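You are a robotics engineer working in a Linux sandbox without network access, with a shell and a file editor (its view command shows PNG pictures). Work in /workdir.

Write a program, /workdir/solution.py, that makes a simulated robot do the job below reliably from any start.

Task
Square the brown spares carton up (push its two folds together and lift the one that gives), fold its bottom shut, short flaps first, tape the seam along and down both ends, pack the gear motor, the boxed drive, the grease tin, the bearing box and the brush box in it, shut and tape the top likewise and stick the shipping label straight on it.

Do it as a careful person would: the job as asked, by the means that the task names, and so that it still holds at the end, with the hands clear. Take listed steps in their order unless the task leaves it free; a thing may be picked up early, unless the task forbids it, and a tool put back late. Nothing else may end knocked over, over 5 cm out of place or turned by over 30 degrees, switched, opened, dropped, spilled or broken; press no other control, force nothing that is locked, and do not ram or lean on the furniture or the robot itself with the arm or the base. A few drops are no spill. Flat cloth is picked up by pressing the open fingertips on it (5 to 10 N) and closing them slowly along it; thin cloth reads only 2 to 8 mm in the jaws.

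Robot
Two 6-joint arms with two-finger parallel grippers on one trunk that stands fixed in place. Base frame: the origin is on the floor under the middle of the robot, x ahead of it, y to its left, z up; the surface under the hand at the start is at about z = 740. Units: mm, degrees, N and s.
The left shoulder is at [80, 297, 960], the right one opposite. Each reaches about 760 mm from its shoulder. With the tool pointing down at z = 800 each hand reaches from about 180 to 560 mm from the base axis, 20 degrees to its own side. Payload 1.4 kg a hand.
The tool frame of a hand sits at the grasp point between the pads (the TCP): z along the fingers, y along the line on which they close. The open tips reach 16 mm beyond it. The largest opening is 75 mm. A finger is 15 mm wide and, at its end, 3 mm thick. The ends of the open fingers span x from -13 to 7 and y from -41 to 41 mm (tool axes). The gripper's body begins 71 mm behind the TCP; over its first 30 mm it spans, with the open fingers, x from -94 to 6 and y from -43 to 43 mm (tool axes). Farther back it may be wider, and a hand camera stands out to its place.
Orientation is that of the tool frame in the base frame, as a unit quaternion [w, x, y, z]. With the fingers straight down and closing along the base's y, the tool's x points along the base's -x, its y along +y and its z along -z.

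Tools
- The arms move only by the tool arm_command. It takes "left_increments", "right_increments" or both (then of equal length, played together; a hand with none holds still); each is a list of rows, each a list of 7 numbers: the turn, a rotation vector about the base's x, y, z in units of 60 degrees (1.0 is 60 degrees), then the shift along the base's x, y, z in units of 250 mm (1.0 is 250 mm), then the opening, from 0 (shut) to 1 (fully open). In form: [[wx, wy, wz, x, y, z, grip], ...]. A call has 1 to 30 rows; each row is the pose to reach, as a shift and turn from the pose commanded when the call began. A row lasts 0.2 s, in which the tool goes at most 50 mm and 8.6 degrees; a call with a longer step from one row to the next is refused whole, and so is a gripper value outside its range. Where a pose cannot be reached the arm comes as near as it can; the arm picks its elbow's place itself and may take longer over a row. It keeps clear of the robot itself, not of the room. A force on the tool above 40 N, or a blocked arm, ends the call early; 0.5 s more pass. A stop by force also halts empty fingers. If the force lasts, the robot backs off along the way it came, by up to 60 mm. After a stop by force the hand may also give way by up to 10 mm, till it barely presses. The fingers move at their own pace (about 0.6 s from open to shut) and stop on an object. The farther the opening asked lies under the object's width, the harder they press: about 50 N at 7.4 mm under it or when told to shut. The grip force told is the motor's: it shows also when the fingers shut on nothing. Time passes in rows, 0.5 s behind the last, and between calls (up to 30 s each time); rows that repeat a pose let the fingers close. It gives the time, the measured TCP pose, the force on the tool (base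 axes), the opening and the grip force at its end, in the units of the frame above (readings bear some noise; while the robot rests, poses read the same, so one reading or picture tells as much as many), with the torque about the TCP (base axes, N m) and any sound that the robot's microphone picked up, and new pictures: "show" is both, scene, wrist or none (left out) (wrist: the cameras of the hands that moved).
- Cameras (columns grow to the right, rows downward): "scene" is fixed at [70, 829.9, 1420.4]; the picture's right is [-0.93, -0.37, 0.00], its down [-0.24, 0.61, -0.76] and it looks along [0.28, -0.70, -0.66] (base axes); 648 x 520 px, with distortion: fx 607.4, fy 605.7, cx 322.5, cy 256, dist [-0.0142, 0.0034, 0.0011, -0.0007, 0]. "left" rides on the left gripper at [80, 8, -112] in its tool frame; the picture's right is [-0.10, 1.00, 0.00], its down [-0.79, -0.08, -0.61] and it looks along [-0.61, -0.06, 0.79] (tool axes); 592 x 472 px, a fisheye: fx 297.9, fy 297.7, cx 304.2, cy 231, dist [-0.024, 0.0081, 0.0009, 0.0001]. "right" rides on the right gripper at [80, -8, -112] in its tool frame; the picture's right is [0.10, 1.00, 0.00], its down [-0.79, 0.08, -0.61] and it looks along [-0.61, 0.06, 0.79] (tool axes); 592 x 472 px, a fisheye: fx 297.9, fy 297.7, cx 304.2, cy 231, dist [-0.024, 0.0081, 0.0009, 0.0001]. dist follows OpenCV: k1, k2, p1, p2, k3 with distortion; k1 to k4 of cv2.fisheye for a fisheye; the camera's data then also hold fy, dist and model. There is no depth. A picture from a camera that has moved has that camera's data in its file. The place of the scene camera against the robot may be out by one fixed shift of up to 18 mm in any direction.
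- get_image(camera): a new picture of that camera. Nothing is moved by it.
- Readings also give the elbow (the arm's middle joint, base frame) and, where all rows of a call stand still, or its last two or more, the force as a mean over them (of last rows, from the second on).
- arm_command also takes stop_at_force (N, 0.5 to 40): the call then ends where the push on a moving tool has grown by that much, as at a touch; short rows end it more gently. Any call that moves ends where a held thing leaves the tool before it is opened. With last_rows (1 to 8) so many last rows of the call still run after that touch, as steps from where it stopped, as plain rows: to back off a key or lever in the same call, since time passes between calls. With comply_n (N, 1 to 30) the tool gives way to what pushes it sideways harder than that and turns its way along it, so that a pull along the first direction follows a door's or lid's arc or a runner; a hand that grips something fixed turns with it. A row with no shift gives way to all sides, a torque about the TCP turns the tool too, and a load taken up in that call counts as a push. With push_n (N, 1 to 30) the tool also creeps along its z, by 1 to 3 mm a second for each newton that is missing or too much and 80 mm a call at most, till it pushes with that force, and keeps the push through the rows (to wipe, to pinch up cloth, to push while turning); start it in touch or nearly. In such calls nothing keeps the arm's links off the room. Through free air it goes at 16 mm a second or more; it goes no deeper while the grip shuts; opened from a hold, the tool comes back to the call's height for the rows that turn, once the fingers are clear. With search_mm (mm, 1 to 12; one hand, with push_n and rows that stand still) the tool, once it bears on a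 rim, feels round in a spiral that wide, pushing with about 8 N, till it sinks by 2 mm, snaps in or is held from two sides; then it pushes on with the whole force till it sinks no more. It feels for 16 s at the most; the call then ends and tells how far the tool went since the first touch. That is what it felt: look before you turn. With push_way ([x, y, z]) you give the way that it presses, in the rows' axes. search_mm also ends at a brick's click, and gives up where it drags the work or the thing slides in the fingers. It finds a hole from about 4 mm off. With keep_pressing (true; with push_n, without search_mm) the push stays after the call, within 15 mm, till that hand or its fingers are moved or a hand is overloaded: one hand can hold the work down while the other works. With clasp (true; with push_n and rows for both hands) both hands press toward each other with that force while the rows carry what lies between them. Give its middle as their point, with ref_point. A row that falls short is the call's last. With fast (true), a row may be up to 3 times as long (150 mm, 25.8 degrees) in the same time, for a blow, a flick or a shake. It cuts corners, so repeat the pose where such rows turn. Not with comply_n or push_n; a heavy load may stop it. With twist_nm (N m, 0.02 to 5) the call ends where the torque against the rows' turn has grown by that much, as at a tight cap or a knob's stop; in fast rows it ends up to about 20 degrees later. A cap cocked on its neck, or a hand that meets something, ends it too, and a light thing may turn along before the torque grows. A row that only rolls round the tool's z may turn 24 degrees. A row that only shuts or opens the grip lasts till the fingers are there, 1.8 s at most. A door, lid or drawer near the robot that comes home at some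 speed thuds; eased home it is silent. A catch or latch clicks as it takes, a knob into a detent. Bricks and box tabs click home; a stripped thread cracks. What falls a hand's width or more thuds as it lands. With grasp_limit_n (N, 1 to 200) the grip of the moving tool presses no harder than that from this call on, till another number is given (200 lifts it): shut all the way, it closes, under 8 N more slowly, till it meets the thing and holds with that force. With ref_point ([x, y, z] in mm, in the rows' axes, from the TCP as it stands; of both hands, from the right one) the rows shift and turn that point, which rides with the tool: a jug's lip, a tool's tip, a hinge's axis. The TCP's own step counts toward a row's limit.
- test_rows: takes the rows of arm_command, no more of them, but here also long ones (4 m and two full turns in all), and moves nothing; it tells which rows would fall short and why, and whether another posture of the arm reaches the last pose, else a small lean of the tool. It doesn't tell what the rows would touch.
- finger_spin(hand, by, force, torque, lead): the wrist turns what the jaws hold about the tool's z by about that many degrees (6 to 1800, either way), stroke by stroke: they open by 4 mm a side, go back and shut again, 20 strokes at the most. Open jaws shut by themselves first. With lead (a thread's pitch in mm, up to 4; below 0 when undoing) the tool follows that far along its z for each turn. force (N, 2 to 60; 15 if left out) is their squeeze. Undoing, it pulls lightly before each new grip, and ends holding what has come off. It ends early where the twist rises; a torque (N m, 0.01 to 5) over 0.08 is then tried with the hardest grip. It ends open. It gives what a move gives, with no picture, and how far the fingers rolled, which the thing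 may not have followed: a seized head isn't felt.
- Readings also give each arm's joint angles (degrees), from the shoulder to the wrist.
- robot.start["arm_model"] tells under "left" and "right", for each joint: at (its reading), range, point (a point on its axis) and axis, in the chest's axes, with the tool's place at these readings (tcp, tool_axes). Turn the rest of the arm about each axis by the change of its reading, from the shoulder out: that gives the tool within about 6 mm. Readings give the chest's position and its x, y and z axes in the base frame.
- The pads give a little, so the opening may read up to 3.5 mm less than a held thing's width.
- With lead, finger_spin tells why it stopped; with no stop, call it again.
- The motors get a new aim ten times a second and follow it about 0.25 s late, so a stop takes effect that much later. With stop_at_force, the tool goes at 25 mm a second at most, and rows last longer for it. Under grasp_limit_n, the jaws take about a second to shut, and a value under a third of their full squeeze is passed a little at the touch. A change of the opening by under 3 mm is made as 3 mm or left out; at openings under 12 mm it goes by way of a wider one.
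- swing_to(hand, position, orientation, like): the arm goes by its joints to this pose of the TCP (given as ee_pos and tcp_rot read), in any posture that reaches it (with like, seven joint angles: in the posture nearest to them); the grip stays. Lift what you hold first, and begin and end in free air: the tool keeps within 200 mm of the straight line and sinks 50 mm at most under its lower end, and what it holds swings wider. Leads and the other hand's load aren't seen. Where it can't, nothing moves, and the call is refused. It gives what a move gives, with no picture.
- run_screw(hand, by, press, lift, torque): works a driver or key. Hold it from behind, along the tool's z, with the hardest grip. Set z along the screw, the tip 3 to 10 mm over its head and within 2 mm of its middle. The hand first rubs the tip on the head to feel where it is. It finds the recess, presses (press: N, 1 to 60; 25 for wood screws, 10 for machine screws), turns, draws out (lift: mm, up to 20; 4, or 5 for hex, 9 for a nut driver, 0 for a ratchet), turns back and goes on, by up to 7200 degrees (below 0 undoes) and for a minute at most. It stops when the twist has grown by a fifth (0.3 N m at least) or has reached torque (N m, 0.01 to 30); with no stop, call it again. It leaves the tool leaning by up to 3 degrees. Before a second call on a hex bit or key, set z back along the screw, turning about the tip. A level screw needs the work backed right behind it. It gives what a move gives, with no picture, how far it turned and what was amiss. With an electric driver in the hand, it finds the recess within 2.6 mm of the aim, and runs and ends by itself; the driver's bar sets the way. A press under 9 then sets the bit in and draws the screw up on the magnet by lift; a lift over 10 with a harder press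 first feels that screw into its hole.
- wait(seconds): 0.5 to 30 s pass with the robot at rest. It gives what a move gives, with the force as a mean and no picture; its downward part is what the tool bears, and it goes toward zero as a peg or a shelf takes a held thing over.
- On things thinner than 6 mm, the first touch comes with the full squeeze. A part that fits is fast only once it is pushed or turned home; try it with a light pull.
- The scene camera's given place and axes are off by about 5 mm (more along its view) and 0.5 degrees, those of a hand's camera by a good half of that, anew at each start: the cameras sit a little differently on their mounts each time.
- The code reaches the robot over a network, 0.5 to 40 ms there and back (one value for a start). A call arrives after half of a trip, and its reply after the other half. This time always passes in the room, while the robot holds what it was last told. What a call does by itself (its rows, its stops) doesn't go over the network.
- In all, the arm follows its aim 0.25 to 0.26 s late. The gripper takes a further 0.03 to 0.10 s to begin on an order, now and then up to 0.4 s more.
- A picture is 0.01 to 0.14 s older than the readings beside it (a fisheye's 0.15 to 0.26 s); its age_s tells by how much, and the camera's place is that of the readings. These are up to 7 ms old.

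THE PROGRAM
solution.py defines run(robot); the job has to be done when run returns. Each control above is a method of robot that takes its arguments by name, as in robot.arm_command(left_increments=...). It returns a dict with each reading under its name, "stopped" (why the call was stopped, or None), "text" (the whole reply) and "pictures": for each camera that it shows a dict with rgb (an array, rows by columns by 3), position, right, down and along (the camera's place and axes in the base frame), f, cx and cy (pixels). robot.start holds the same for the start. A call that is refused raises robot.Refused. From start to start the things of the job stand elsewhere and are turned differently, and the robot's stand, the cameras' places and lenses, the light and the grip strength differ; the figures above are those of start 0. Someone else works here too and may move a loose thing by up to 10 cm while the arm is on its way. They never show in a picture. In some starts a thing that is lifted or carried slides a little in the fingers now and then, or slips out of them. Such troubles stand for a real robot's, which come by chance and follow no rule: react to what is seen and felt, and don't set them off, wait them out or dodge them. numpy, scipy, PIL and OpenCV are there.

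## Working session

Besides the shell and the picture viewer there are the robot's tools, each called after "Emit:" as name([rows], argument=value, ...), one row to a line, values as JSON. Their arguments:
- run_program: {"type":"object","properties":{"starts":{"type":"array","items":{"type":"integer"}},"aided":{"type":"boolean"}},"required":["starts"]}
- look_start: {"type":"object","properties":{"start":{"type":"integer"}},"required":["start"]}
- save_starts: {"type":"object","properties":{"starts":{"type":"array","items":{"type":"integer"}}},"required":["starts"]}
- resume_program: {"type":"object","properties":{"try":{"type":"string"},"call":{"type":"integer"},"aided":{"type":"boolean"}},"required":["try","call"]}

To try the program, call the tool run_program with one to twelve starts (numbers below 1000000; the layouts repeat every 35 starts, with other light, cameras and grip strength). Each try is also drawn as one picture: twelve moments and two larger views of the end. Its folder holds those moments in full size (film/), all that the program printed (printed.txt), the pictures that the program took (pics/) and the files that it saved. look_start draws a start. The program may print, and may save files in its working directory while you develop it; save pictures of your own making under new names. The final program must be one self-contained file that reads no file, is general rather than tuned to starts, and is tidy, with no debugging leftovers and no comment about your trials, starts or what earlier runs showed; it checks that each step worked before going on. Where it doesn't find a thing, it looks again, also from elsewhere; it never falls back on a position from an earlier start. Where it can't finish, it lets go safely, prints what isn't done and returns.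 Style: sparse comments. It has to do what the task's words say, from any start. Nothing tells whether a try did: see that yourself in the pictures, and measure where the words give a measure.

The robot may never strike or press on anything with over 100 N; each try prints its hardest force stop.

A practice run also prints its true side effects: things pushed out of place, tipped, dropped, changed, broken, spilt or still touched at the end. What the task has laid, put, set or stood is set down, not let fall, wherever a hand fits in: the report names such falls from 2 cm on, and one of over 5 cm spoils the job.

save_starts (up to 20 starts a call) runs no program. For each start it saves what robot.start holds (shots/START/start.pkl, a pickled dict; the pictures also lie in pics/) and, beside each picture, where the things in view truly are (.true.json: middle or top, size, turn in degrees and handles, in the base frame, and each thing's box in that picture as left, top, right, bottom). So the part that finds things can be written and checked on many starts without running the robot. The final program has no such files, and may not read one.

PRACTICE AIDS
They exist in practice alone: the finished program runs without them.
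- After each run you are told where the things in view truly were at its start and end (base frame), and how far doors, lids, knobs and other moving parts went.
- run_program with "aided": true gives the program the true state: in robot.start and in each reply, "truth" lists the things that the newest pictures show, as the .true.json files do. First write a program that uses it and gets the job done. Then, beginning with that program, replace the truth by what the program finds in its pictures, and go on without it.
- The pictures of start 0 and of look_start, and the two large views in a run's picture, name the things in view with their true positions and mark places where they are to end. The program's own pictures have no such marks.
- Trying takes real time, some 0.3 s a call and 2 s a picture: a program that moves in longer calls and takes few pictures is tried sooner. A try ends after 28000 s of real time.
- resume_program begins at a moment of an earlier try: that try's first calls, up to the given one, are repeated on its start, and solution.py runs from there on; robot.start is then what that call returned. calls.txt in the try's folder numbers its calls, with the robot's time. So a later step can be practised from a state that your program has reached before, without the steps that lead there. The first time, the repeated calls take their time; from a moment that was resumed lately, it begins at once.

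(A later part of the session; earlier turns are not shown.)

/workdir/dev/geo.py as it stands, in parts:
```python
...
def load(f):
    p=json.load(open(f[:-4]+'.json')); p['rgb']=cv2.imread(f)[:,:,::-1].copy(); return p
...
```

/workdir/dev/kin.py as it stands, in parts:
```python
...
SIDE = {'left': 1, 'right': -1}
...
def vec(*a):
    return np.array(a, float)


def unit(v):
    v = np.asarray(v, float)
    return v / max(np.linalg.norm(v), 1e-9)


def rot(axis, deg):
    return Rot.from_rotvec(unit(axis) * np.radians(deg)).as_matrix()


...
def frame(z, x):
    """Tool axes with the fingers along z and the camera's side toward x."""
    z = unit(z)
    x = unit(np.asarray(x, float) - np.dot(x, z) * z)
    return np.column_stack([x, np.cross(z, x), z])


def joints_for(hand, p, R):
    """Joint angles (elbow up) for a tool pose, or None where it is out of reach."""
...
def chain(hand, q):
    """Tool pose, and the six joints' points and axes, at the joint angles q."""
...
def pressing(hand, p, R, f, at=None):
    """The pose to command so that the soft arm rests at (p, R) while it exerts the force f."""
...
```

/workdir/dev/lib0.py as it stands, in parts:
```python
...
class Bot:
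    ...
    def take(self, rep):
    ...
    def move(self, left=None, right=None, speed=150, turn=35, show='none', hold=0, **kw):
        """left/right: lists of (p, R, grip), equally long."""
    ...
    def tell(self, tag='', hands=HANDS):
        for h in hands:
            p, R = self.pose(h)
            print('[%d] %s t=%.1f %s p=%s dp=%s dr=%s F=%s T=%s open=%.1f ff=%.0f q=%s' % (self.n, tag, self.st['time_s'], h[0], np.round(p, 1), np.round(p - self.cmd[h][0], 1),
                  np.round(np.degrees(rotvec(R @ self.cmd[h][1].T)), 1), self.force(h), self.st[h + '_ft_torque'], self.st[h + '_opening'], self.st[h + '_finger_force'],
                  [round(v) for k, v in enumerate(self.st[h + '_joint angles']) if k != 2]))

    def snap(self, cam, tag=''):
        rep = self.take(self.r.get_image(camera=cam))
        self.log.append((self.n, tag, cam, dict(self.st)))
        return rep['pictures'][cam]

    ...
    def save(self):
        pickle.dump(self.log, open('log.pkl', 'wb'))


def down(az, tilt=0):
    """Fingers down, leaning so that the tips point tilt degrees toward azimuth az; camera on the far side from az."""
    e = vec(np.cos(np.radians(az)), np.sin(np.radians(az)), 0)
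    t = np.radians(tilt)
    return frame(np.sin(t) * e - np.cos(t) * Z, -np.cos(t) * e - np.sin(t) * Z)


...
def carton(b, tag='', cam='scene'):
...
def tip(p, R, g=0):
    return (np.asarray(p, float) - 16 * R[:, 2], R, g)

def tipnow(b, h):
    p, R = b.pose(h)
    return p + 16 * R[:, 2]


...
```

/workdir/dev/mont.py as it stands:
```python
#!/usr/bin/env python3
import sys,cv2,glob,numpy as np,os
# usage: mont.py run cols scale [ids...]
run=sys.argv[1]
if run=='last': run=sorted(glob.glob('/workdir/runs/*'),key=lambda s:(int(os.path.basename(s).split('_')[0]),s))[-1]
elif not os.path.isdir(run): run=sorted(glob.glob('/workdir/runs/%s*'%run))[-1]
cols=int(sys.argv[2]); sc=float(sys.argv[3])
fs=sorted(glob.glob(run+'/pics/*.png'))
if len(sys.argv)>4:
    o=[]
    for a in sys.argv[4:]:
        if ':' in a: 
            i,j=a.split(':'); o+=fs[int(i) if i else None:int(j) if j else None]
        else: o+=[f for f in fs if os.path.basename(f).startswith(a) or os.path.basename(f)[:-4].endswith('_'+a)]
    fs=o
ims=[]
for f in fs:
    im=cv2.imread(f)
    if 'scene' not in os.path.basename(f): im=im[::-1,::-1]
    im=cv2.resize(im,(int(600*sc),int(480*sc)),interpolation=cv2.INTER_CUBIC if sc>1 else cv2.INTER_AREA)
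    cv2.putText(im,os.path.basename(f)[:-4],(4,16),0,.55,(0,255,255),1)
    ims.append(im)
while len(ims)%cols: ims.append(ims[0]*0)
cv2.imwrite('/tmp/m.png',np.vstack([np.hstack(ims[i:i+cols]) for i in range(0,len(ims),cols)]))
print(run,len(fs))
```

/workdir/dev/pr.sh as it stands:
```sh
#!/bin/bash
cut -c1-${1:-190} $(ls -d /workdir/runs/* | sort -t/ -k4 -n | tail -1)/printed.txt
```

Emit:
run_program(starts=[5], aided=true)

```text
start 5: the program ran to its end; ended at 20 s after 24 calls; force stops 0; side effects: none; picture: runs/011_start5/film.png
truly, at the start (base frame, mm): brown spares carton middle [385.0, 80.0, 742.0], turned -90.0 degrees; gear motor middle [311.0, -405.0, 760.0], turned -94.0 degrees; brown spares carton inside top [340.0, 80.0, 823.0], turned -90.0 degrees; boxed drive middle [587.0, 87.0, 756.0], turned -173.0 degrees; grease tin middle [374.0, -472.0, 760.0], turned 178.0 degrees; bearing box middle [252.0, 440.0, 754.0], turned -60.0 degrees; brush box middle [502.0, 400.0, 751.0], turned -91.0 degrees; shipping label middle [505.0, 295.0, 815.0], turned -90.0 degrees; label feeder middle [531.0, 295.0, 777.0], turned -90.0 degrees; brown spares carton left wall middle [385.0, 115.0, 748.0], turned to 2.0 degrees (shut 90.0, open 0.0); red tape gun middle [409.0, -296.0, 769.0], turned 10.0 degrees; brown spares carton left bottom flap middle [298.0, 115.0, 748.0], turned to 0.0 degrees (shut 90.0, open 0.0); brown spares carton left top flap middle [472.0, 115.0, 748.0], turned to 0.0 degrees (shut 90.0, open 0.0); brown spares carton front bottom flap middle [294.0, 80.0, 742.0], turned to 0.0 degrees (shut 90.0, open 0.0); brown spares carton front top flap middle [476.0, 80.0, 742.0], turned to 0.0 degrees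 (shut 90.0, open 0.0); brown spares carton right bottom flap middle [298.0, -115.0, 745.0], turned to -0.0 degrees (shut 90.0, open 0.0)
truly, at the end (base frame, mm): brown spares carton middle [385.0, 80.0, 742.0], turned -90.0 degrees; gear motor middle [311.0, -405.0, 760.0], turned -94.0 degrees; brown spares carton inside top [340.0, 80.0, 823.0], turned -90.0 degrees; boxed drive middle [587.0, 87.0, 756.0], turned -173.0 degrees; grease tin middle [374.0, -472.0, 760.0], turned 178.0 degrees; bearing box middle [252.0, 440.0, 754.0], turned -60.0 degrees; brush box middle [502.0, 400.0, 751.0], turned -91.0 degrees; shipping label middle [505.0, 295.0, 815.0], turned -90.0 degrees; brown spares carton left bottom flap middle [298.0, 115.0, 748.0], turned to 0.0 degrees (shut 90.0, open 0.0); brown spares carton left wall middle [385.0, 115.0, 748.0], turned to 2.0 degrees (shut 90.0, open 0.0); brown spares carton back wall middle [385.0, -80.0, 751.0], turned to 178.0 degrees (shut 90.0, open 0.0); brown spares carton front bottom flap middle [294.0, 80.0, 742.0], turned to 0.0 degrees (shut 90.0, open 0.0); brown spares carton right wall middle [385.0, -115.0, 745.0], turned to 2.0 degrees (shut 90.0, open 0.0); brown spares carton back bottom flap middle [294.0, -80.0, 751.0], turned to 0.0 degrees (shut 90.0, open 0.0); brown spares carton right bottom flap middle [298.0, -115.0, 745.0], turned to -0.0 degrees (shut 90.0, open 0.0); brown spares carton left top flap middle [472.0, 115.0, 748.0], turned to 0.0 degrees (shut 90.0, open 0.0)
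truly, parts that move: brown spares carton left wall turns from 90 (shut) to 0 (open) degrees: 2 at the start, 2 to 2 on the way, 2 at the end; brown spares carton left bottom flap turns from 90 (shut) to 0 (open) degrees: 0 at the start, 0 to 0 on the way, 0 at the end; brown spares carton left top flap turns from 90 (shut) to 0 (open) degrees: 0 at the start, 0 to 0 on the way, 0 at the end; brown spares carton front bottom flap turns from 90 (shut) to 0 (open) degrees: 0 at the start, 0 to 0 on the way, 0 at the end; brown spares carton front top flap turns from 90 (shut) to 0 (open) degrees: 0 at the start, 0 to 0 on the way, 0 at the end; brown spares carton right bottom flap turns from 90 (shut) to 0 (open) degrees: -0 at the start, -0 to -0 on the way, -0 at the end; brown spares carton right wall turns from 90 (shut) to 0 (open) degrees: 2 at the start, 2 to 2 on the way, 2 at the end; brown spares carton back wall turns from 90 (shut) to 0 (open) degrees: 178 at the start, 178 to 178 on the way, 178 at the end
.6 796.7] dp=[ 0.8  3.7 -6.8] dr=[ 1.4 -0.5 -0. ] F=[ 0.3  0.9 -0.3] T=[0.01, -0.02, -0.03] open=0.0 ff=40 q=[2, 36, 117, 28, 44, 2]
[13]  t=14.8 r p=[ 354.9 -153.3  814.8] dp=[ 1.  -2.9 -1.4] dr=[-0.9 -0.3 -0.1] F=[1.4 0.1 0.5] T=[-0.04, 0.01, 0.02] open=0.0 ff=40 q=[9, 29, 116, 30, 55, 10]
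[349.3627906  158.03441519 785.65255252] [ 354.7106121  -144.11914743  801.69747817]
   CARTON  c=[385.0, 80.0, 742.0] yaw=-90.0 tilt=0 bbf=0 bw=178 fbf=0 lbf=0 ltf=0 lw=2 rbf=0 rw=2
[15]  t=15.9 l p=[346.1 157.5 805.1] dp=[-0.5  2.7 -6.9] dr=[ 1.6 -0.1 -0.1] F=[ 2.3  1.5 -1.2] T=[0.06, -0.02, -0.04] open=0.0 ff=40 q=[3, 35, 117, 28, 40, 2]
[15]  t=15.9 r p=[ 354.5 -139.8  823.1] dp=[ 1.9 -2.5 -0.2] dr=[-0.5 -0.6 -0.4] F=[ 0.   0.3 -1.3] T=[-0.03, 0.02, 0.01] open=0.0 ff=40 q=[9, 29, 116, 29, 52, 10]
[345.3606733  145.3342559  794.73428408] [ 354.25315288 -129.7318281   810.66734215]
   CARTON  c=[385.0, 80.0, 742.0] yaw=-90.0 tilt=0 bbf=0 bw=178 fbf=0 lbf=0 ltf=0 lw=2 rbf=0 rw=2
[17]  t=17.1 l p=[344.8 146.3 813.8] dp=[ 0.8  2.  -7.1] dr=[ 1.6 -0.2  0.3] F=[ 1.3  1.3 -0.1] T=[-0.01, -0.02, -0.02] open=0.0 ff=39 q=[4, 35, 117, 27, 37, 4]
[17]  t=17.1 r p=[ 351.7 -128.1  831.3] dp=[ 0.9 -3.3  0.4] dr=[-0.7 -0.5 -0.1] F=[-0.4 -0.5  0.8] T=[-0.04, -0.01, 0.01] open=0.0 ff=41 q=[10, 29, 116, 29, 48, 11]
[343.94148182 133.53614006 804.19027441] [ 351.16846737 -117.33190909  819.47774593]
   CARTON  c=[385.0, 80.0, 742.0] yaw=-90.0 tilt=0 bbf=0 bw=178 fbf=0 lbf=0 ltf=0 lw=2 rbf=0 rw=2
[19]  t=18.4 l p=[340.2 134.7 826. ] dp=[-0.3  2.7 -6.7] dr=[ 1.6 -0.1 -0.1] F=[-0.3  0.2 -0.5] T=[-0.01, -0.01, -0.01] open=0.0 ff=40 q=[5, 35, 117, 28, 33, 4]
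[19]  t=18.4 r p=[ 350.3 -112.5  841.9] dp=[ 2.3 -2.6  0.7] dr=[-0.6 -0.6 -0.3] F=[ 0.1 -0.7  0.6] T=[-0.01, 0.04, 0.02] open=0.0 ff=40 q=[11, 29, 116, 28, 44, 12]
[338.93666267 121.28055016 817.37895918] [ 349.52980706 -100.8317753   830.97940775]
   CARTON  c=[385.0, 80.0, 742.0] yaw=-90.0 tilt=0 bbf=0 bw=178 fbf=0 lbf=0 ltf=0 lw=2 rbf=0 rw=2
[21]  t=19.8 l p=[339.  124.5 837.8] dp=[ 2.2  3.8 -7.1] dr=[ 1.5 -0.4  0.3] F=[-0.1  0.9 -0.8] T=[0.05, -0.02, -0.03] open=0.0 ff=40 q=[5, 35, 117, 28, 28, 5]
[21]  t=19.8 r p=[346.8 -98.7 852.3] dp=[ 2.3 -2.7  0.1] dr=[-0.7 -0.8 -0.2] F=[-0.4 -0.7 -0.2] T=[-0.02, -0.02, 0.0] open=0.0 ff=41 q=[12, 29, 115, 27, 39, 13]
[337.57767539 110.46796714 830.2449324 ] [345.69082409 -86.24537187 842.31741682]
   CARTON  c=[385.0, 80.0, 742.0] yaw=-90.0 tilt=0 bbf=0 bw=178 fbf=0 lbf=0 ltf=0 lw=2 rbf=0 rw=2
```

```bash
cd /workdir; dev/pr.sh | head -20
```

```text
[1]  t=3.0 l p=[354.8 223.2 781.6] dp=[-0.2  1.3  4. ] dr=[ 0.3 -0.3 -0.3] F=[-0.3  0.9  5.6] T=[0.36, -0.48, 0.14] open=0.0 ff=40 q=[-4, 36, 116, 32, 52, -6]
[1]  t=3.0 r p=[ 357.2 -217.7  781.3] dp=[ 2.2 -0.9  1.8] dr=[-0.4 -0.7  0.1] F=[-1.7  0.4  0.3] T=[-0.02, -0.02, 0.05] open=0.0 ff=40 q=[2, 32, 117, 30, 65, 2]
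STOPPED stopped in row 9 (left hand): the arm was blocked (hand on something outside); the commanded pose is now the measured one
[2] ground t=5.8 l p=[353.8 223.1 783.1] dp=[0. 0. 0.] dr=[0. 0. 0.] F=[1.1 0.6 0.6] T=[-0.05, 0.0, 0.02] open=0.0 ff=39 q=[-4, 36, 116, 32, 51, -8]
[3] ground t=7.9 r p=[ 357.7 -215.5  766.6] dp=[ 4.8  7.7 19.5] dr=[ 2.7 -1.   0.3] F=[-2.9  0.2 12.4] T=[-0.32, -0.6, -0.09] open=0.0 ff=40 q=[2, 34, 117, 27, 65, 2]
770.6735022845447 752.1517055702016
[4]  t=9.4 l p=[356.6 220.  782.9] dp=[ 1.6  5.1 -0.9] dr=[ 0.6 -0.1  0.8] F=[-2.   3.6  5. ] T=[0.16, -0.59, 0.35] open=0.0 ff=40 q=[-4, 35, 116, 31, 53, -4]
[4]  t=9.4 r p=[ 354.5 -211.6  772.8] dp=[-0.5  0.2 -0.9] dr=[ 0.4 -0.   0.2] F=[ 0.4  0.3 -0.6] T=[0.02, 0.0, 0.0] open=0.0 ff=40 q=[3, 33, 117, 28, 65, 3]
[5]  t=11.0 l p=[353.8 201.  783.2] dp=[ 1.   3.9 -3.9] dr=[ 1.5 -0.3  0.2] F=[ 0.9 -0.4 -0.7] T=[0.03, -0.01, 0.0] open=0.0 ff=40 q=[-1, 35, 117, 29, 51, -1]
[5]  t=11.0 r p=[ 354.5 -193.   778.4] dp=[-0.3 -2.9 -0.9] dr=[-0.9 -0.   0.1] F=[-0.2  0.2  0.8] T=[0.0, 0.01, 0.01] open=0.0 ff=40 q=[5, 33, 117, 28, 62, 5]
[353.73968745 190.89764834 770.79279027] [ 354.42241756 -185.51191755  764.26060107]
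   CARTON  c=[385.0, 80.0, 742.0] yaw=-90.0 tilt=0 bbf=0 bw=178 fbf=0 lbf=0 lw=2 rbf=0 rw=2
[9]  t=12.5 l p=[353.4 182.  789.3] dp=[ 2.4  4.  -5.1] dr=[ 1.5 -0.6 -0.1] F=[ 0.2 -0.4 -0.1] T=[0.03, -0.02, 0.01] open=0.0 ff=39 q=[1, 36, 117, 28, 47, 0]
[9]  t=12.5 r p=[ 356.2 -166.3  791.8] dp=[ 1.2 -2.9 -1.8] dr=[-0.5 -0.5 -0.2] F=[0.7 0.1 0.2] T=[-0.04, -0.03, 0.01] open=0.0 ff=40 q=[8, 32, 117, 26, 58, 9]
[353.17469226 171.17947114 777.51588393] [ 356.22632596 -157.83588493  778.22214807]
   CARTON  c=[385.0, 80.0, 742.0] yaw=-90.0 tilt=0 bbf=0 bw=178 fbf=0 lbf=0 ltf=0 lw=2 rbf=0 rw=2
[11]  t=13.5 l p=[352.8 181.7 789.1] dp=[ 1.7  3.9 -5.8] dr=[ 1.6 -0.6 -0.2] F=[ 1.2  0.6 -1.2] T=[0.02, 0.01, -0.03] open=0.0 ff=40 q=[1, 36, 117, 28, 47, 0]
[11]  t=13.5 r p=[ 355.  -165.6  800.1] dp=[ 0.1 -1.9 -1.1] dr=[-0.6 -0.2 -0.1] F=[-0.5  1.  -0.1] T=[0.04, 0.0, 0.02] open=0.0 ff=40 q=[8, 30, 117, 28, 58, 9]
[352.54488484 170.87973968 777.31624496] [ 354.93417935 -157.169839    786.50117457]
   CARTON  c=[385.0, 80.0, 742.0] yaw=-90.0 tilt=0 bbf=0 bw=178 fbf=0 lbf=0 ltf=0 lw=2 rbf=0 rw=2
```

```bash
cd /workdir/dev; cat > shape.py <<'EOF'


def block(lo, hi, step=14):
    axes = [np.linspace(a, b, max(2, int(np.ceil((b - a) / step)) + 1)) for a, b in zip(lo, hi)]
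    P = np.stack(np.meshgrid(*axes), -1).reshape(-1, 3)
    return P[((P == np.array(lo)) | (P == np.array(hi))).any(1)]


def drum(a, b, r, step=16):
    a, b = vec(*a), vec(*b)
    F = frame(b - a, X if abs(unit(b - a)[0]) < .9 else Y)
    t = np.linspace(0, 2 * np.pi, 12, endpoint=False)
    ring = r * (np.outer(np.cos(t), F[:, 0]) + np.outer(np.sin(t), F[:, 1]))
    return np.vstack([ring + a + f * (b - a) for f in np.linspace(0, 1, int(np.linalg.norm(b - a) / step) + 2)])


BODY = np.vstack([block((-94, -43, -86), (6, 43, -65)), drum((-44, 0, -85), (-44, 0, -195), 29),
                  block((-92, -15, -105), (-72, 15, -85)), block((74, -24, -142), (108, 24, -106)),
                  block((-20, -10, -135), (76, 10, -110))])


def finger_points(opening):
    out = []
    for z in np.linspace(16, -60, 12):
        back, thick = np.interp(z, [-48, -30, 16], [-90, -50, -7]), np.interp(z, [-55, 16], [25, 3])
        out += [(x, s * (opening / 2 + t), z) for x in np.linspace(back, 7, 4) for t in (0, thick) for s in (-1, 1)]
    return np.array(out)


def arm_points(hand, p, R, opening, fingers=True):
    """Points on the skin of the gripper, the wrist and the forearm."""
    P = [(np.vstack([finger_points(opening), BODY]) if fingers else BODY) @ R.T + p]
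    q = joints_for(hand, p, R)
    if q is not None:
        _, _, at, axes = chain(hand, q)
        up = axes[4] * -SIDE[hand]
        P += [drum(at[4] + 30 * up, at[4] - 85 * up, 30), drum(at[3] - 35 * axes[3], at[3] + 35 * axes[3], 32), drum(at[2], at[3], 34, 30)]
    return np.vstack(P)


def box_gap(P, centre, axes, half):
    d = np.abs((P - centre) @ axes) - half
    return np.linalg.norm(np.maximum(d, 0), axis=1) + np.minimum(d.max(1), 0)
EOF
cat >> lib0.py <<'EOF'


def ptip(h, p, R, f, g=0):
    P, Q = pressing(h, np.asarray(p, float) - 16 * R[:, 2], R, np.asarray(f, float))
    return (P, Q, g)


def true_boxes(things):
    out = {}
    for t in things:
        if 'size' in t and len(t['size']) == 3 and 'carton' not in t['name']:
            out[t['name']] = (vec(*t['centre']), rot(Z, t['yaw']), np.maximum(vec(*t['size']) / 2, 1))
    return out


def gaps(hand, p, R, g, boxes):
    P = arm_points(hand, p, R, 75 * g)
    o = {k: round(float(box_gap(P, *v).min())) for k, v in boxes.items()}
    o['table'] = round(float(arm_points(hand, p, R, 75 * g, False)[:, 2].min() - 740))
    return {k: v for k, v in o.items() if v < 40}


def side(az, tilt, roll):
    R = down(az, tilt)
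    return rot(R[:, 2], roll) @ R
EOF
cat > mk.sh <<'EOF'
#!/bin/bash
cd /workdir/dev; cat kin.py shape.py lib0.py "$@" > ../solution.py; python3 -m py_compile ../solution.py; cat kin.py shape.py lib0.py > L.py
EOF
./mk.sh e5.py; cat > /tmp/t.py <<'EOF'
import sys; sys.path.insert(0,'/workdir/dev')
from L import *
B=true_boxes(json.load(open('/workdir/shots/5/pics/000_scene.true.json'))['things'])
def T(h,p,R):
    w=tip(vec(*p),R); q=joints_for(h,w[0],R); print(h,p,None if q is None else np.round(q),gaps(h,*w,B), np.round(R[:,0],2))
T('left',(355,212,765),rot(X,-38)@down(0,0))
T('right',(355,-210,750),rot(X,25)@down(0,0))
for az in (-90,-70,-55,-45):
    T('left',(350,198,741),side(az,40,-90))
for az in (90,70,55,45):
    T('right',(350,-198,746),side(az,35,90))
EOF
python3 /tmp/t.py
```

```text
left (355, 212, 765) [ -4.  37. 116.  31.  52.  -5.] {'shipping label': 1, 'label feeder': 23} [-1.  0.  0.]
right (355, -210, 750) [  2.  35. 117.  27.  65.   2.] {'red tape gun': -12} [-1.  0.  0.]
left (350, 198, 741) [ -3.  41. 118.  24.  50.  -3.] {'shipping label': 4, 'label feeder': 28, 'table': 35} [-1. -0.  0.]
left (350, 198, 741) [ -5.  34. 134.  -1.  52.  20.] {'shipping label': 21, 'table': 35} [-0.94 -0.34  0.  ]
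left (350, 198, 741) [ -4.  30. 146. -19.  56.  38.] {'shipping label': 35, 'table': 35} [-0.82 -0.57  0.  ]
left (350, 198, 741) [ -3.  29. 152. -31.  62.  50.] {'table': 35} [-0.71 -0.71 -0.  ]
right (350, -198, 746) [ -0.  38. 119.  24.  55.  -1.] {'red tape gun': -15} [-1.  0.  0.]
right (350, -198, 746) [ -2.  31. 133.   4.  57.  21.] {'red tape gun': -20} [-0.94  0.34  0.  ]
right (350, -198, 746) [ -2.  27. 143. -11.  61.  38.] {'red tape gun': -23} [-0.82  0.57  0.  ]
right (350, -198, 746) [ -1.  25. 150. -20.  66.  50.] {'red tape gun': -23} [-0.71  0.71 -0.  ]
```

```bash
cd /workdir/dev; cat > e5.py <<'EOF'
def run(robot):
    b = Bot(robot)
    RL = side(-50, 40, -90)
    RR = side(50, 30, 90)
    x = 348
    b.move(left=[tip(vec(x,215,870), RL), tip(vec(x,212,765), RL)], right=[tip(vec(x,-212,870), RR),tip(vec(x,-210,765), RR)]); b.tell()
    def ground(h, R, y):
        b.move(**{h: [ptip(h, (x, y, 742), R, (0, 0, -4))]}, speed=25, hold=1); b.tell('ground', [h])
        return tipnow(b, h)[2]
    zl, zr = ground('left', RL, 212), ground('right', RR, -210)
    print(zl, zr)
    b.move(left=[ptip('left', (x,205,zl+.5), RL, (0,0,0))], right=[ptip('right', (x,-205,zr+7), RR, (0,0,0))], speed=30); b.tell()
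    b.move(left=[ptip('left', (x,198,zl), RL, (0,-4,-1))], right=[ptip('right', (x,-198,zr+7), RR, (0,4,0))], speed=30, hold=1); b.tell()
    yl, yr = tipnow(b,'left')[1], tipnow(b,'right')[1]
    print(tipnow(b,'left'), tipnow(b,'right'))
    b.snap('left'); b.snap('right'); carton(b)
    for f, dz in [(8, 8), (8, 16), (12, 25), (16, 25), (20, 25), (25, 25), (30, 25)]:
        u = unit(vec(0, yl - yr, -dz))
        b.move(left=[ptip('left', (x,yl,zl), RL, -f*u - Z)], right=[ptip('right', (x,yr,zr+7+dz), RR, f*u)], speed=40, hold=1); b.tell()
        print(tipnow(b,'left'), tipnow(b,'right'))
        t = carton(b)
        if t['carton left wall']['now'] > 8 or tipnow(b,'left')[1]-tipnow(b,'right')[1] < yl-yr-25: break
    b.snap('left'); b.snap('right')
    b.save()
EOF
./mk.sh e5.py
```

```text
(no output)
```

Emit:
run_program(starts=[5], aided=true)

```text
start 5: the program ran to its end; ended at 14 s after 16 calls; force stops 0; side effects: so carton is still touched; so carton back is still touched; so carton left is still touched; picture: runs/012_start5/film.png
truly, at the start (base frame, mm): brown spares carton middle [385.0, 80.0, 742.0], turned -90.0 degrees; gear motor middle [311.0, -405.0, 760.0], turned -94.0 degrees; brown spares carton inside top [340.0, 80.0, 823.0], turned -90.0 degrees; boxed drive middle [587.0, 87.0, 756.0], turned -173.0 degrees; grease tin middle [374.0, -472.0, 760.0], turned 178.0 degrees; bearing box middle [252.0, 440.0, 754.0], turned -60.0 degrees; brush box middle [502.0, 400.0, 751.0], turned -91.0 degrees; shipping label middle [505.0, 295.0, 815.0], turned -90.0 degrees; label feeder middle [531.0, 295.0, 777.0], turned -90.0 degrees; brown spares carton left wall middle [385.0, 115.0, 748.0], turned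 to 2.0 degrees (shut 90.0, open 0.0); red tape gun middle [409.0, -296.0, 769.0], turned 10.0 degrees; brown spares carton left bottom flap middle [298.0, 115.0, 748.0], turned to 0.0 degrees (shut 90.0, open 0.0); brown spares carton left top flap middle [472.0, 115.0, 748.0], turned to 0.0 degrees (shut 90.0, open 0.0); brown spares carton front bottom flap middle [294.0, 80.0, 742.0], turned to 0.0 degrees (shut 90.0, open 0.0); brown spares carton front top flap middle [476.0, 80.0, 742.0], turned to 0.0 degrees (shut 90.0, open 0.0); brown spares carton right bottom flap middle [298.0, -115.0, 745.0], turned to -0.0 degrees (shut 90.0, open 0.0)
truly, at the end (base frame, mm): brown spares carton middle [386.0, 79.0, 742.0], turned -90.0 degrees; gear motor middle [311.0, -405.0, 760.0], turned -94.0 degrees; brown spares carton inside top [342.0, 79.0, 823.0], turned -90.0 degrees; boxed drive middle [587.0, 87.0, 756.0], turned -173.0 degrees; grease tin middle [374.0, -472.0, 760.0], turned 178.0 degrees; bearing box middle [252.0, 440.0, 754.0], turned -60.0 degrees; brush box middle [502.0, 400.0, 751.0], turned -91.0 degrees; shipping label middle [505.0, 295.0, 815.0], turned -90.0 degrees; brown spares carton left bottom flap middle [299.0, 115.0, 760.0], turned to 0.0 degrees (shut 90.0, open 0.0); brown spares carton left wall middle [386.0, 115.0, 760.0], turned to 10.4 degrees (shut 90.0, open 0.0); brown spares carton right bottom flap middle [299.0, -116.0, 756.0], turned to -0.0 degrees (shut 90.0, open 0.0); brown spares carton right wall middle [387.0, -116.0, 756.0], turned to 10.4 degrees (shut 90.0, open 0.0); red tape gun middle [409.0, -296.0, 769.0], turned 10.0 degrees; brown spares carton back wall middle [387.0, -79.0, 775.0], turned to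 169.6 degrees (shut 90.0, open 0.0); brown spares carton back bottom flap middle [295.0, -79.0, 775.0], turned to 0.0 degrees (shut 90.0, open 0.0); brown spares carton front bottom flap middle [295.0, 78.0, 742.0], turned to 0.0 degrees (shut 90.0, open 0.0)
truly, parts that move: brown spares carton left wall turns from 90 (shut) to 0 (open) degrees: 2 at the start, 2 to 10.4 on the way, 10.4 at the end; brown spares carton left bottom flap turns from 90 (shut) to 0 (open) degrees: 0 at the start, 0 to 0 on the way, 0 at the end; brown spares carton left top flap turns from 90 (shut) to 0 (open) degrees: 0 at the start, 0 to 0 on the way, 0 at the end; brown spares carton front bottom flap turns from 90 (shut) to 0 (open) degrees: 0 at the start, 0 to 0 on the way, 0 at the end; brown spares carton front top flap turns from 90 (shut) to 0 (open) degrees: 0 at the start, 0 to 0 on the way, 0 at the end; brown spares carton right bottom flap turns from 90 (shut) to 0 (open) degrees: -0 at the start, -0 to -0 on the way, -0 at the end; brown spares carton right wall turns from 90 (shut) to 0 (open) degrees: 2 at the start, 2 to 10.4 on the way, 10.4 at the end; brown spares carton back wall turns from 90 (shut) to 0 (open) degrees: 178 at the start, 169.6 to 178 on the way, 169.6 at the end
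1 6.1] dr=[ 0.5 -0.8 -0. ] F=[-2.5 -0.8  7.5] T=[-0.53, -0.3, -0.19] open=0.0 ff=40 q=[-2, 25, 144, -7, 68, 42]
737.5837097861732 739.2559156009053
[4]  t=8.5 l p=[340.9 213.4 751.3] dp=[-0.5  0.5  1. ] dr=[ 0.3 -0.2 -0.1] F=[ 0.2 -0.1 -0.1] T=[-0.01, 0.01, -0.01] open=0.0 ff=40 q=[-5, 30, 149, -24, 58, 42]
[4]  t=8.5 r p=[ 341.  -212.2  757.6] dp=[-1.9 -1.1 -2.5] dr=[-0.3  0.6  0. ] F=[-0.9 -0.8 -0.7] T=[0.01, -0.01, 0.02] open=0.0 ff=40 q=[-1, 25, 144, -8, 68, 43]
[5]  t=10.1 l p=[339.4 205.8 751.7] dp=[ 5.7 10.3 -1.1] dr=[ 1.9 -1.   1.4] F=[-0.6  4.8  1. ] T=[0.02, -0.03, -0.04] open=0.0 ff=40 q=[-4, 30, 150, -26, 58, 44]
[5]  t=10.1 r p=[ 343.2 -203.9  761.3] dp=[  3.4 -12.8  -4.9] dr=[-2.8 -0.4 -1.1] F=[-0.2 -4.6  1.2] T=[-0.01, -0.01, 0.07] open=0.0 ff=40 q=[0, 24, 144, -9, 67, 44]
[345.94391738 197.73683388 739.52779817] [ 348.34290344 -197.5521272   747.54299978]
   CARTON  c=[386.0, 80.0, 742.0] yaw=-90.0 tilt=0 bbf=0 bw=178 fbf=0 lbf=0 ltf=0 lw=2 rbf=0
[9]  t=11.4 l p=[339.1 204.8 752. ] dp=[10.9 20.8 -7.3] dr=[ 5.  -1.4  3.2] F=[-0.4  7.7  2. ] T=[0.05, 0.03, 0.04] open=0.0 ff=40 q=[-4, 30, 150, -26, 58, 44]
[9]  t=11.4 r p=[ 343.  -202.8  767.5] dp=[  7.1 -24.5 -12.9] dr=[-6.6 -0.8 -2.9] F=[ 0.3 -7.4  0.5] T=[-0.16, 0.05, -0.07] open=0.0 ff=40 q=[1, 22, 144, -7, 67, 45]
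[345.60433637 196.68597017 739.84038947] [ 348.15636882 -196.55530664  753.70088171]
   CARTON  c=[386.0, 80.0, 743.0] yaw=-90.0 tilt=0 bbf=0 bw=177 fbf=0 lbf=0 ltf=0 lw=2 rbf=0
[11]  t=12.4 l p=[339.1 204.7 752. ] dp=[10.5 20.9 -7.7] dr=[ 5.  -1.3  3.2] F=[-0.5  7.8  2.2] T=[0.09, 0.02, -0.02] open=0.0 ff=39 q=[-4, 30, 150, -26, 58, 44]
[11]  t=12.4 r p=[ 342.6 -202.5  775.4] dp=[  7.1 -24.  -12.6] dr=[-6.6 -1.  -2.8] F=[ 0.4 -7.4  0.1] T=[-0.11, -0.06, -0.01] open=0.0 ff=40 q=[1, 20, 144, -5, 67, 45]
[345.61033644 196.56310369 739.8588947 ] [ 347.77998365 -196.25999311  761.60760777]
   CARTON  c=[386.0, 80.0, 745.0] yaw=-90.0 tilt=2 bbf=0 bw=177 fbf=0 lbf=0 ltf=0 lw=3 rbf=0
[13]  t=13.7 l p=[339.4 202.7 752.5] dp=[ 16.1  29.8 -14.7] dr=[ 8.1 -1.9  4.9] F=[ 0.5 10.6  3. ] T=[0.18, 0.03, 0.1] open=0.0 ff=39 q=[-4, 30, 150, -26, 57, 44]
[13]  t=13.7 r p=[ 342.3 -200.7  785.3] dp=[ 11.7 -33.6 -17.6] dr=[-9.5 -1.6 -4.2] F=[  0.6 -11.    0.2] T=[-0.15, -0.05, 0.0] open=0.0 ff=40 q=[1, 18, 144, -3, 67, 45]
[345.91532534 194.47718406 740.41960954] [ 347.44753344 -194.35906696  771.54153106]
   CARTON  c=[386.0, 79.0, 742.0] yaw=-90.0 tilt=0 bbf=0 bw=169 fbf=0 lbf=0 ltf=0 lw=10 rbf=0
```

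```bash
cd /workdir; dev/pr.sh 130 | head -16; dev/mont.py last 2 1 3:5 -2:
```

```text
[1]  t=3.0 l p=[341.4 221.7 777.6] dp=[0.  1.8 0.3] dr=[ 0.1 -0.2  0.2] F=[1.2 0.4 1.3] T=[0.02, 0.05, -0.03] open=0.0 ff=40 q=[-7
[1]  t=3.0 r p=[ 345.1 -216.9  780. ] dp=[ 2.2 -0.8  1.1] dr=[-0.2 -0.5  0.1] F=[-0.2  0.3  0.3] T=[-0.02, -0.01, 0.04] open=0.0 f
[2] ground t=5.1 l p=[333.4 223.7 750.2] dp=[ 1.  -1.1  5.8] dr=[-1.2 -0.5  0.1] F=[-1.1  2.8  6. ] T=[-0.01, 0.0, 0.03] open=0.0 
[3] ground t=7.2 r p=[ 336.2 -220.3  753.4] dp=[2.9 1.1 6.1] dr=[ 0.5 -0.8 -0. ] F=[-2.5 -0.8  7.5] T=[-0.53, -0.3, -0.19] open=0.
737.5837097861732 739.2559156009053
[4]  t=8.5 l p=[340.9 213.4 751.3] dp=[-0.5  0.5  1. ] dr=[ 0.3 -0.2 -0.1] F=[ 0.2 -0.1 -0.1] T=[-0.01, 0.01, -0.01] open=0.0 ff=4
[4]  t=8.5 r p=[ 341.  -212.2  757.6] dp=[-1.9 -1.1 -2.5] dr=[-0.3  0.6  0. ] F=[-0.9 -0.8 -0.7] T=[0.01, -0.01, 0.02] open=0.0 ff
[5]  t=10.1 l p=[339.4 205.8 751.7] dp=[ 5.7 10.3 -1.1] dr=[ 1.9 -1.   1.4] F=[-0.6  4.8  1. ] T=[0.02, -0.03, -0.04] open=0.0 ff=
[5]  t=10.1 r p=[ 343.2 -203.9  761.3] dp=[  3.4 -12.8  -4.9] dr=[-2.8 -0.4 -1.1] F=[-0.2 -4.6  1.2] T=[-0.01, -0.01, 0.07] open=0
[345.94391738 197.73683388 739.52779817] [ 348.34290344 -197.5521272   747.54299978]
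   CARTON  c=[386.0, 80.0, 742.0] yaw=-90.0 tilt=0 bbf=0 bw=178 fbf=0 lbf=0 ltf=0 lw=2 rbf=0
[9]  t=11.4 l p=[339.1 204.8 752. ] dp=[10.9 20.8 -7.3] dr=[ 5.  -1.4  3.2] F=[-0.4  7.7  2. ] T=[0.05, 0.03, 0.04] open=0.0 ff=40
[9]  t=11.4 r p=[ 343.  -202.8  767.5] dp=[  7.1 -24.5 -12.9] dr=[-6.6 -0.8 -2.9] F=[ 0.3 -7.4  0.5] T=[-0.16, 0.05, -0.07] open=0
[345.60433637 196.68597017 739.84038947] [ 348.15636882 -196.55530664  753.70088171]
   CARTON  c=[386.0, 80.0, 743.0] yaw=-90.0 tilt=0 bbf=0 bw=177 fbf=0 lbf=0 ltf=0 lw=2 rbf=0
[11]  t=12.4 l p=[339.1 204.7 752. ] dp=[10.5 20.9 -7.7] dr=[ 5.  -1.3  3.2] F=[-0.5  7.8  2.2] T=[0.09, 0.02, -0.02] open=0.0 ff=
/workdir/runs/012_start5 4
```

```bash
cd /workdir; dev/mont.py runs/012_start5 2 1 3:5 -2:
```

```text
runs/012_start5 4
```

View /tmp/m.png

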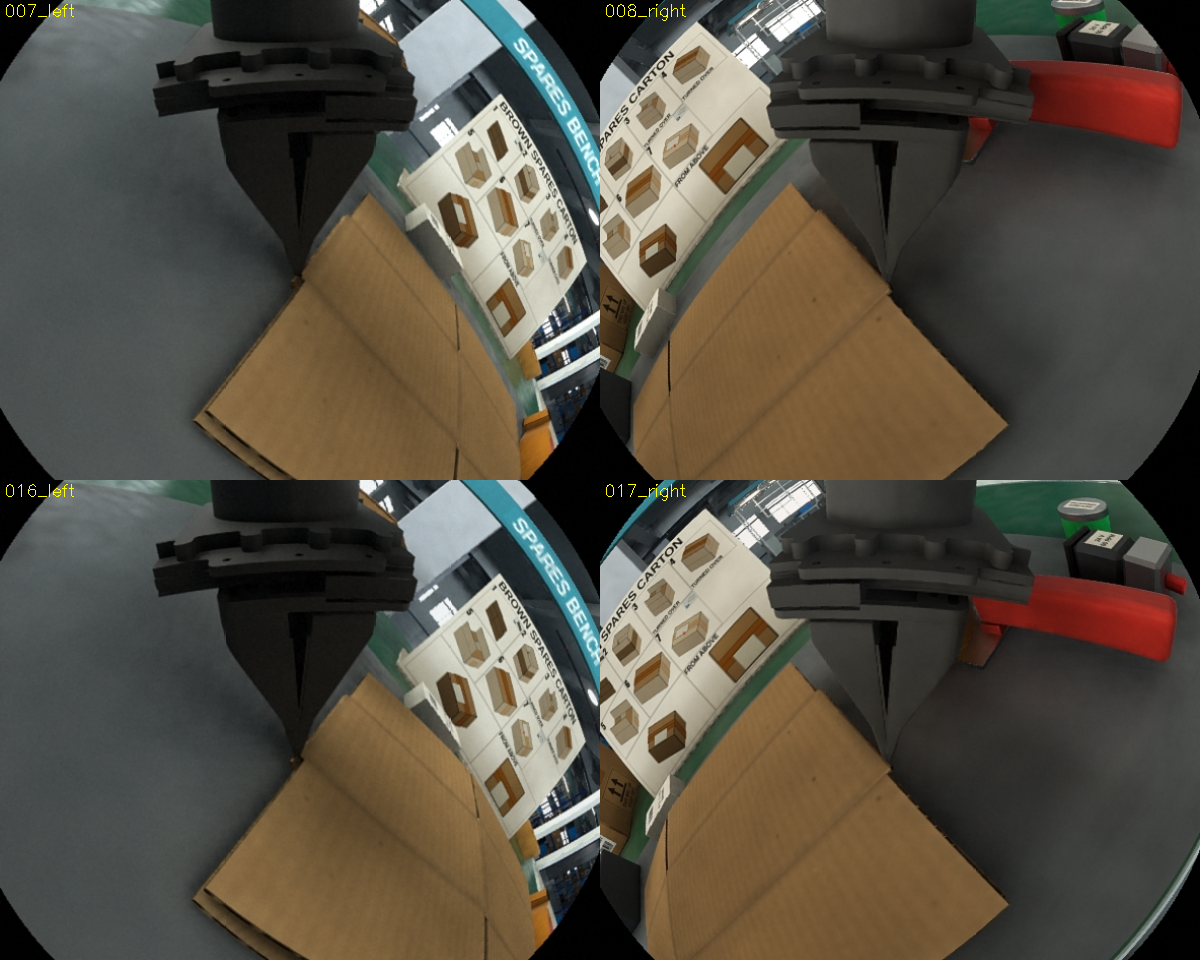

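```bash
cd /workdir/dev; cat > e6.py <<'EOF'
def run(robot):
    b = Bot(robot)
    RL = side(-50, 40, -90)
    RR = side(50, 30, 90)
    x = 350
    b.move(left=[tip(vec(x,215,870), RL), tip(vec(x,212,765), RL)], right=[tip(vec(x,-212,870), RR),tip(vec(x,-206,765), RR)])
    b.move(left=[ptip('left', (x,205,739), RL, (0,0,0))], right=[ptip('right', (x,-203,747), RR, (0,0,0))], speed=30)
    yl, yr, zl = 197, -197, 738
    L, Rr = [], []
    for f, dz in [(4,0), (8, 8), (8, 16), (12, 25), (12,35)]:
        u = unit(vec(0, yl - yr, -dz))
        L.append(ptip('left', (x,yl,zl), RL, -f*u - Z)); Rr.append(ptip('right', (x,yr,746+dz), RR, f*u))
    b.move(left=L, right=Rr, speed=30); b.tell(); carton(b)
    def arc(th, f):
        t = np.radians(th)
        C = vec(x, -35 - 160*np.cos(t) - 2 - 2*np.sin(t), 743.5 + 160*np.sin(t) - 4)
        u = unit(vec(x, yl, zl) - C)
        return ptip('left', (x,yl,zl), RL, -f*u*[1,1,0] - 2*Z), ptip('right', C, RR, f*u)
    for seq in ([(20,6),(30,3)], [(40,2),(50,2),(60,1)], [(70,1),(80,1),(90,1)], [(100,1)]):
        w = [arc(*s) for s in seq]
        b.move(left=[a for a, _ in w], right=[a for _, a in w], speed=60, hold=1); b.tell(); carton(b)
    b.snap('left'); b.snap('right')
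    for th in (90, 80, 70):
        b.move(right=[arc(th, 0)[1]], speed=40, hold=1); b.tell('', ['right']); carton(b)
    p, R = b.cmd['right']
    b.move(right=[(p + vec(0,-80,0), R)]); carton(b)
    b.take(robot.wait(seconds=10)); carton(b)
    b.snap('left'); b.snap('right')
    b.save()
EOF
./mk.sh e6.py
```

```text
(no output)
```

Emit:
run_program(starts=[5], aided=true)

```text
start 5: the program ran to its end; ended at 33 s after 26 calls; force stops 0; side effects: none; picture: runs/013_start5/film.png
truly, at the start (base frame, mm): brown spares carton middle [385.0, 80.0, 742.0], turned -90.0 degrees; gear motor middle [311.0, -405.0, 760.0], turned -94.0 degrees; brown spares carton inside top [340.0, 80.0, 823.0], turned -90.0 degrees; boxed drive middle [587.0, 87.0, 756.0], turned -173.0 degrees; grease tin middle [374.0, -472.0, 760.0], turned 178.0 degrees; bearing box middle [252.0, 440.0, 754.0], turned -60.0 degrees; brush box middle [502.0, 400.0, 751.0], turned -91.0 degrees; shipping label middle [505.0, 295.0, 815.0], turned -90.0 degrees; label feeder middle [531.0, 295.0, 777.0], turned -90.0 degrees; brown spares carton left wall middle [385.0, 115.0, 748.0], turned to 2.0 degrees (shut 90.0, open 0.0); red tape gun middle [409.0, -296.0, 769.0], turned 10.0 degrees; brown spares carton left bottom flap middle [298.0, 115.0, 748.0], turned to 0.0 degrees (shut 90.0, open 0.0); brown spares carton left top flap middle [472.0, 115.0, 748.0], turned to 0.0 degrees (shut 90.0, open 0.0); brown spares carton front bottom flap middle [294.0, 80.0, 742.0], turned to 0.0 degrees (shut 90.0, open 0.0); brown spares carton front top flap middle [476.0, 80.0, 742.0], turned to 0.0 degrees (shut 90.0, open 0.0); brown spares carton right bottom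 flap middle [298.0, -115.0, 745.0], turned to -0.0 degrees (shut 90.0, open 0.0)
truly, at the end (base frame, mm): brown spares carton middle [388.0, 80.0, 742.0], turned -90.0 degrees; gear motor middle [311.0, -405.0, 760.0], turned -94.0 degrees; brown spares carton inside top [343.0, 80.0, 823.0], turned -90.0 degrees; boxed drive middle [587.0, 87.0, 756.0], turned -173.0 degrees; grease tin middle [374.0, -472.0, 760.0], turned 178.0 degrees; bearing box middle [252.0, 440.0, 754.0], turned -60.0 degrees; brush box middle [502.0, 400.0, 751.0], turned -91.0 degrees; shipping label middle [505.0, 295.0, 815.0], turned -90.0 degrees; brown spares carton left bottom flap middle [301.0, 132.0, 792.0], turned to 0.0 degrees (shut 90.0, open 0.0); brown spares carton left wall middle [388.0, 131.0, 792.0], turned to 36.2 degrees (shut 90.0, open 0.0); brown spares carton front bottom flap middle [296.0, 80.0, 742.0], turned to 0.0 degrees (shut 90.0, open 0.0); brown spares carton right wall middle [386.0, -101.0, 789.0], turned to 36.2 degrees (shut 90.0, open 0.0); brown spares carton right bottom flap middle [299.0, -100.0, 789.0], turned to -0.0 degrees (shut 90.0, open 0.0); brown spares carton back wall middle [387.0, -49.0, 840.0], turned to 143.8 degrees (shut 90.0, open 0.0); brown spares carton back bottom flap middle [295.0, -49.0, 840.0], turned to 0.0 degrees (shut 90.0, open 0.0); brown spares carton left top flap middle [475.0, 131.0, 792.0], turned to 0.0 degrees (shut 90.0, open 0.0)
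truly, parts that move: brown spares carton left wall turns from 90 (shut) to 0 (open) degrees: 2 at the start, 2 to 99.8 on the way, 36.2 at the end; brown spares carton left bottom flap turns from 90 (shut) to 0 (open) degrees: 0 at the start, 0 to 0 on the way, 0 at the end; brown spares carton left top flap turns from 90 (shut) to 0 (open) degrees: 0 at the start, 0 to 0 on the way, 0 at the end; brown spares carton front bottom flap turns from 90 (shut) to 0 (open) degrees: 0 at the start, 0 to 0 on the way, 0 at the end; brown spares carton front top flap turns from 90 (shut) to 0 (open) degrees: 0 at the start, 0 to 0 on the way, 0 at the end; brown spares carton right bottom flap turns from 90 (shut) to 0 (open) degrees: -0 at the start, -0 to -0 on the way, -0 at the end; brown spares carton right wall turns from 90 (shut) to 0 (open) degrees: 2 at the start, 2 to 99.7 on the way, 36.2 at the end; brown spares carton back wall turns from 90 (shut) to 0 (open) degrees: 178 at the start, 80.3 to 178 on the way, 143.8 at the end
30, 149, -26, 58, 44]
[5]  t=10.0 r p=[ 345.  -194.7  826.2] dp=[  3.2 -20.7 -10.2] dr=[-4.9 -0.3 -2.2] F=[-0.5 -5.7 -0.6] T=[-0.1, 0.01, 0.0] open=0.0 ff=40 q=[4, 8, 140, 10, 72, 48]
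   CARTON  c=[387.0, 78.0, 751.0] yaw=-91.0 tilt=5 bbf=0 bw=167 fbf=0 lbf=0 lw=12 rbf=0 rw=12
[7]  t=12.5 l p=[344.1 207.6 750. ] dp=[6.6 2.8 3.7] dr=[-0.3 -1.4  0.5] F=[-0.4  3.6  4.5] T=[0.02, 0.0, 0.04] open=0.0 ff=39 q=[-4, 30, 149, -26, 59, 44]
[7]  t=12.5 r p=[ 348.3 -137.3  885. ] dp=[  4.5 -14.9  -7.4] dr=[-3.6 -0.8 -2.1] F=[ 0.3 -3.9  1.4] T=[-0.08, 0.01, -0.03] open=0.0 ff=40 q=[17, 1, 132, 21, 78, 61]
   CARTON  c=[388.0, 81.0, 742.0] yaw=-90.0 tilt=0 bbf=0 bw=127 fbf=0 lbf=0 ltf=0 lw=52 rbf=0 rw=52
[9]  t=15.1 l p=[344.1 207.5 750.1] dp=[6.5 2.5 3.9] dr=[-0.4 -1.4  0.5] F=[-1.9  3.7  3.5] T=[0.0, 0.01, -0.03] open=0.0 ff=39 q=[-4, 30, 149, -26, 59, 44]
[9]  t=15.1 r p=[349.  -44.9 920.2] dp=[ 5.3 -1.7  7. ] dr=[ 0.7 -1.5 -0.4] F=[-0.5 -2.9  2.1] T=[-0.02, -0.01, 0.03] open=0.0 ff=40 q=[31, 4, 122, 23, 81, 74]
   CARTON  c=[388.0, 80.0, 743.0] yaw=-90.0 tilt=0 bbf=0 bw=91 fbf=0 lbf=0 ltf=0 lw=88 rbf=0 rw=88
[11]  t=16.4 l p=[344.1 207.5 750.1] dp=[6.4 2.4 4. ] dr=[-0.4 -1.4  0.5] F=[-0.2  4.1  4.1] T=[-0.01, -0.01, -0.02] open=0.0 ff=40 q=[-4, 30, 149, -26, 59, 44]
[11]  t=16.4 r p=[348.7 -14.8 919.2] dp=[5.1 0.7 8.7] dr=[ 1.5 -1.6 -0.1] F=[-0.3 -1.5  2.7] T=[0.0, -0.01, 0.02] open=0.0 ff=40 q=[35, 8, 119, 22, 82, 77]
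   CARTON  c=[388.0, 80.0, 743.0] yaw=-90.0 tilt=1 bbf=0 bw=80 fbf=0 lbf=0 ltf=0 lw=99 rbf=0 rw=99
[15]  t=18.0 r p=[350.  -40.7 920.3] dp=[5.1 4.4 6.9] dr=[ 1.4 -1.1  0.1] F=[0.2 0.2 2.5] T=[0.04, -0.01, -0.01] open=0.0 ff=40 q=[31, 5, 121, 23, 80, 74]
   CARTON  c=[388.0, 80.0, 743.0] yaw=-90.0 tilt=0 bbf=0 bw=89 fbf=0 lbf=0 ltf=0 lw=90 rbf=0 rw=90
[17]  t=19.5 r p=[349.9 -70.  917.1] dp=[5.  2.9 6.2] dr=[ 0.9 -1.2 -0.2] F=[ 0.6 -1.   2.1] T=[0.04, -0.05, -0.03] open=0.0 ff=41 q=[27, 2, 125, 23, 78, 70]
   CARTON  c=[388.0, 80.0, 742.0] yaw=-90.0 tilt=0 bbf=0 bw=99 fbf=0 lbf=0 ltf=0 lw=80 rbf=0 rw=80
[19]  t=21.1 r p=[349.9 -97.7 908.8] dp=[5.  2.  5.1] dr=[ 0.6 -1.2 -0.4] F=[ 0.1 -0.6  1.8] T=[0.01, -0.01, 0.01] open=0.0 ff=40 q=[22, 1, 128, 22, 76, 66]
   CARTON  c=[388.0, 80.0, 742.0] yaw=-90.0 tilt=0 bbf=0 bw=110 fbf=0 lbf=0 ltf=0 lw=69 rbf=0 rw=69
   CARTON  c=[388.0, 80.0, 742.0] yaw=-90.0 tilt=0 bbf=0 bw=143 fbf=0 lbf=0 ltf=0 lw=36 rbf=0 rw=36
   CARTON  c=[388.0, 80.0, 742.0] yaw=-90.0 tilt=0 bbf=0 bw=143 fbf=0 lbf=0 ltf=0 lw=36 rbf=0 rw=36
```

```bash
cd /workdir; dev/pr.sh 130 | head -12; dev/mont.py last 4 0.7 3:
```

```text
[3]  t=8.2 l p=[343.2 202.4 752.9] dp=[ 17.2  30.7 -15.6] dr=[ 8.5 -2.   5. ] F=[ 1.5 12.5 -2. ] T=[0.11, -0.04, -0.03] open=0.0 f
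[3]  t=8.2 r p=[ 341.7 -199.3  793.8] dp=[  9.7 -32.4 -18. ] dr=[-9.2 -1.2 -3.9] F=[ -0.3 -12.   -0.4] T=[-0.13, -0.05, 0.03] open
   CARTON  c=[386.0, 77.0, 742.0] yaw=-91.0 tilt=0 bbf=0 bw=166 fbf=0 lbf=0 lw=13 rbf=0 rw=13
[5]  t=10.0 l p=[343.6 204.8 751.8] dp=[8.7 5.9 2.7] dr=[ 0.7 -1.9  0.9] F=[-1.2  5.3  3.6] T=[-0.01, -0.04, 0.0] open=0.0 ff=39 q
[5]  t=10.0 r p=[ 345.  -194.7  826.2] dp=[  3.2 -20.7 -10.2] dr=[-4.9 -0.3 -2.2] F=[-0.5 -5.7 -0.6] T=[-0.1, 0.01, 0.0] open=0.0 
   CARTON  c=[387.0, 78.0, 751.0] yaw=-91.0 tilt=5 bbf=0 bw=167 fbf=0 lbf=0 lw=12 rbf=0 rw=12
[7]  t=12.5 l p=[344.1 207.6 750. ] dp=[6.6 2.8 3.7] dr=[-0.3 -1.4  0.5] F=[-0.4  3.6  4.5] T=[0.02, 0.0, 0.04] open=0.0 ff=39 q=[
[7]  t=12.5 r p=[ 348.3 -137.3  885. ] dp=[  4.5 -14.9  -7.4] dr=[-3.6 -0.8 -2.1] F=[ 0.3 -3.9  1.4] T=[-0.08, 0.01, -0.03] open=0
   CARTON  c=[388.0, 81.0, 742.0] yaw=-90.0 tilt=0 bbf=0 bw=127 fbf=0 lbf=0 ltf=0 lw=52 rbf=0 rw=52
[9]  t=15.1 l p=[344.1 207.5 750.1] dp=[6.5 2.5 3.9] dr=[-0.4 -1.4  0.5] F=[-1.9  3.7  3.5] T=[0.0, 0.01, -0.03] open=0.0 ff=39 q=
[9]  t=15.1 r p=[349.  -44.9 920.2] dp=[ 5.3 -1.7  7. ] dr=[ 0.7 -1.5 -0.4] F=[-0.5 -2.9  2.1] T=[-0.02, -0.01, 0.03] open=0.0 ff=
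   CARTON  c=[388.0, 80.0, 743.0] yaw=-90.0 tilt=0 bbf=0 bw=91 fbf=0 lbf=0 ltf=0 lw=88 rbf=0 rw=88
/workdir/runs/013_start5 14
```

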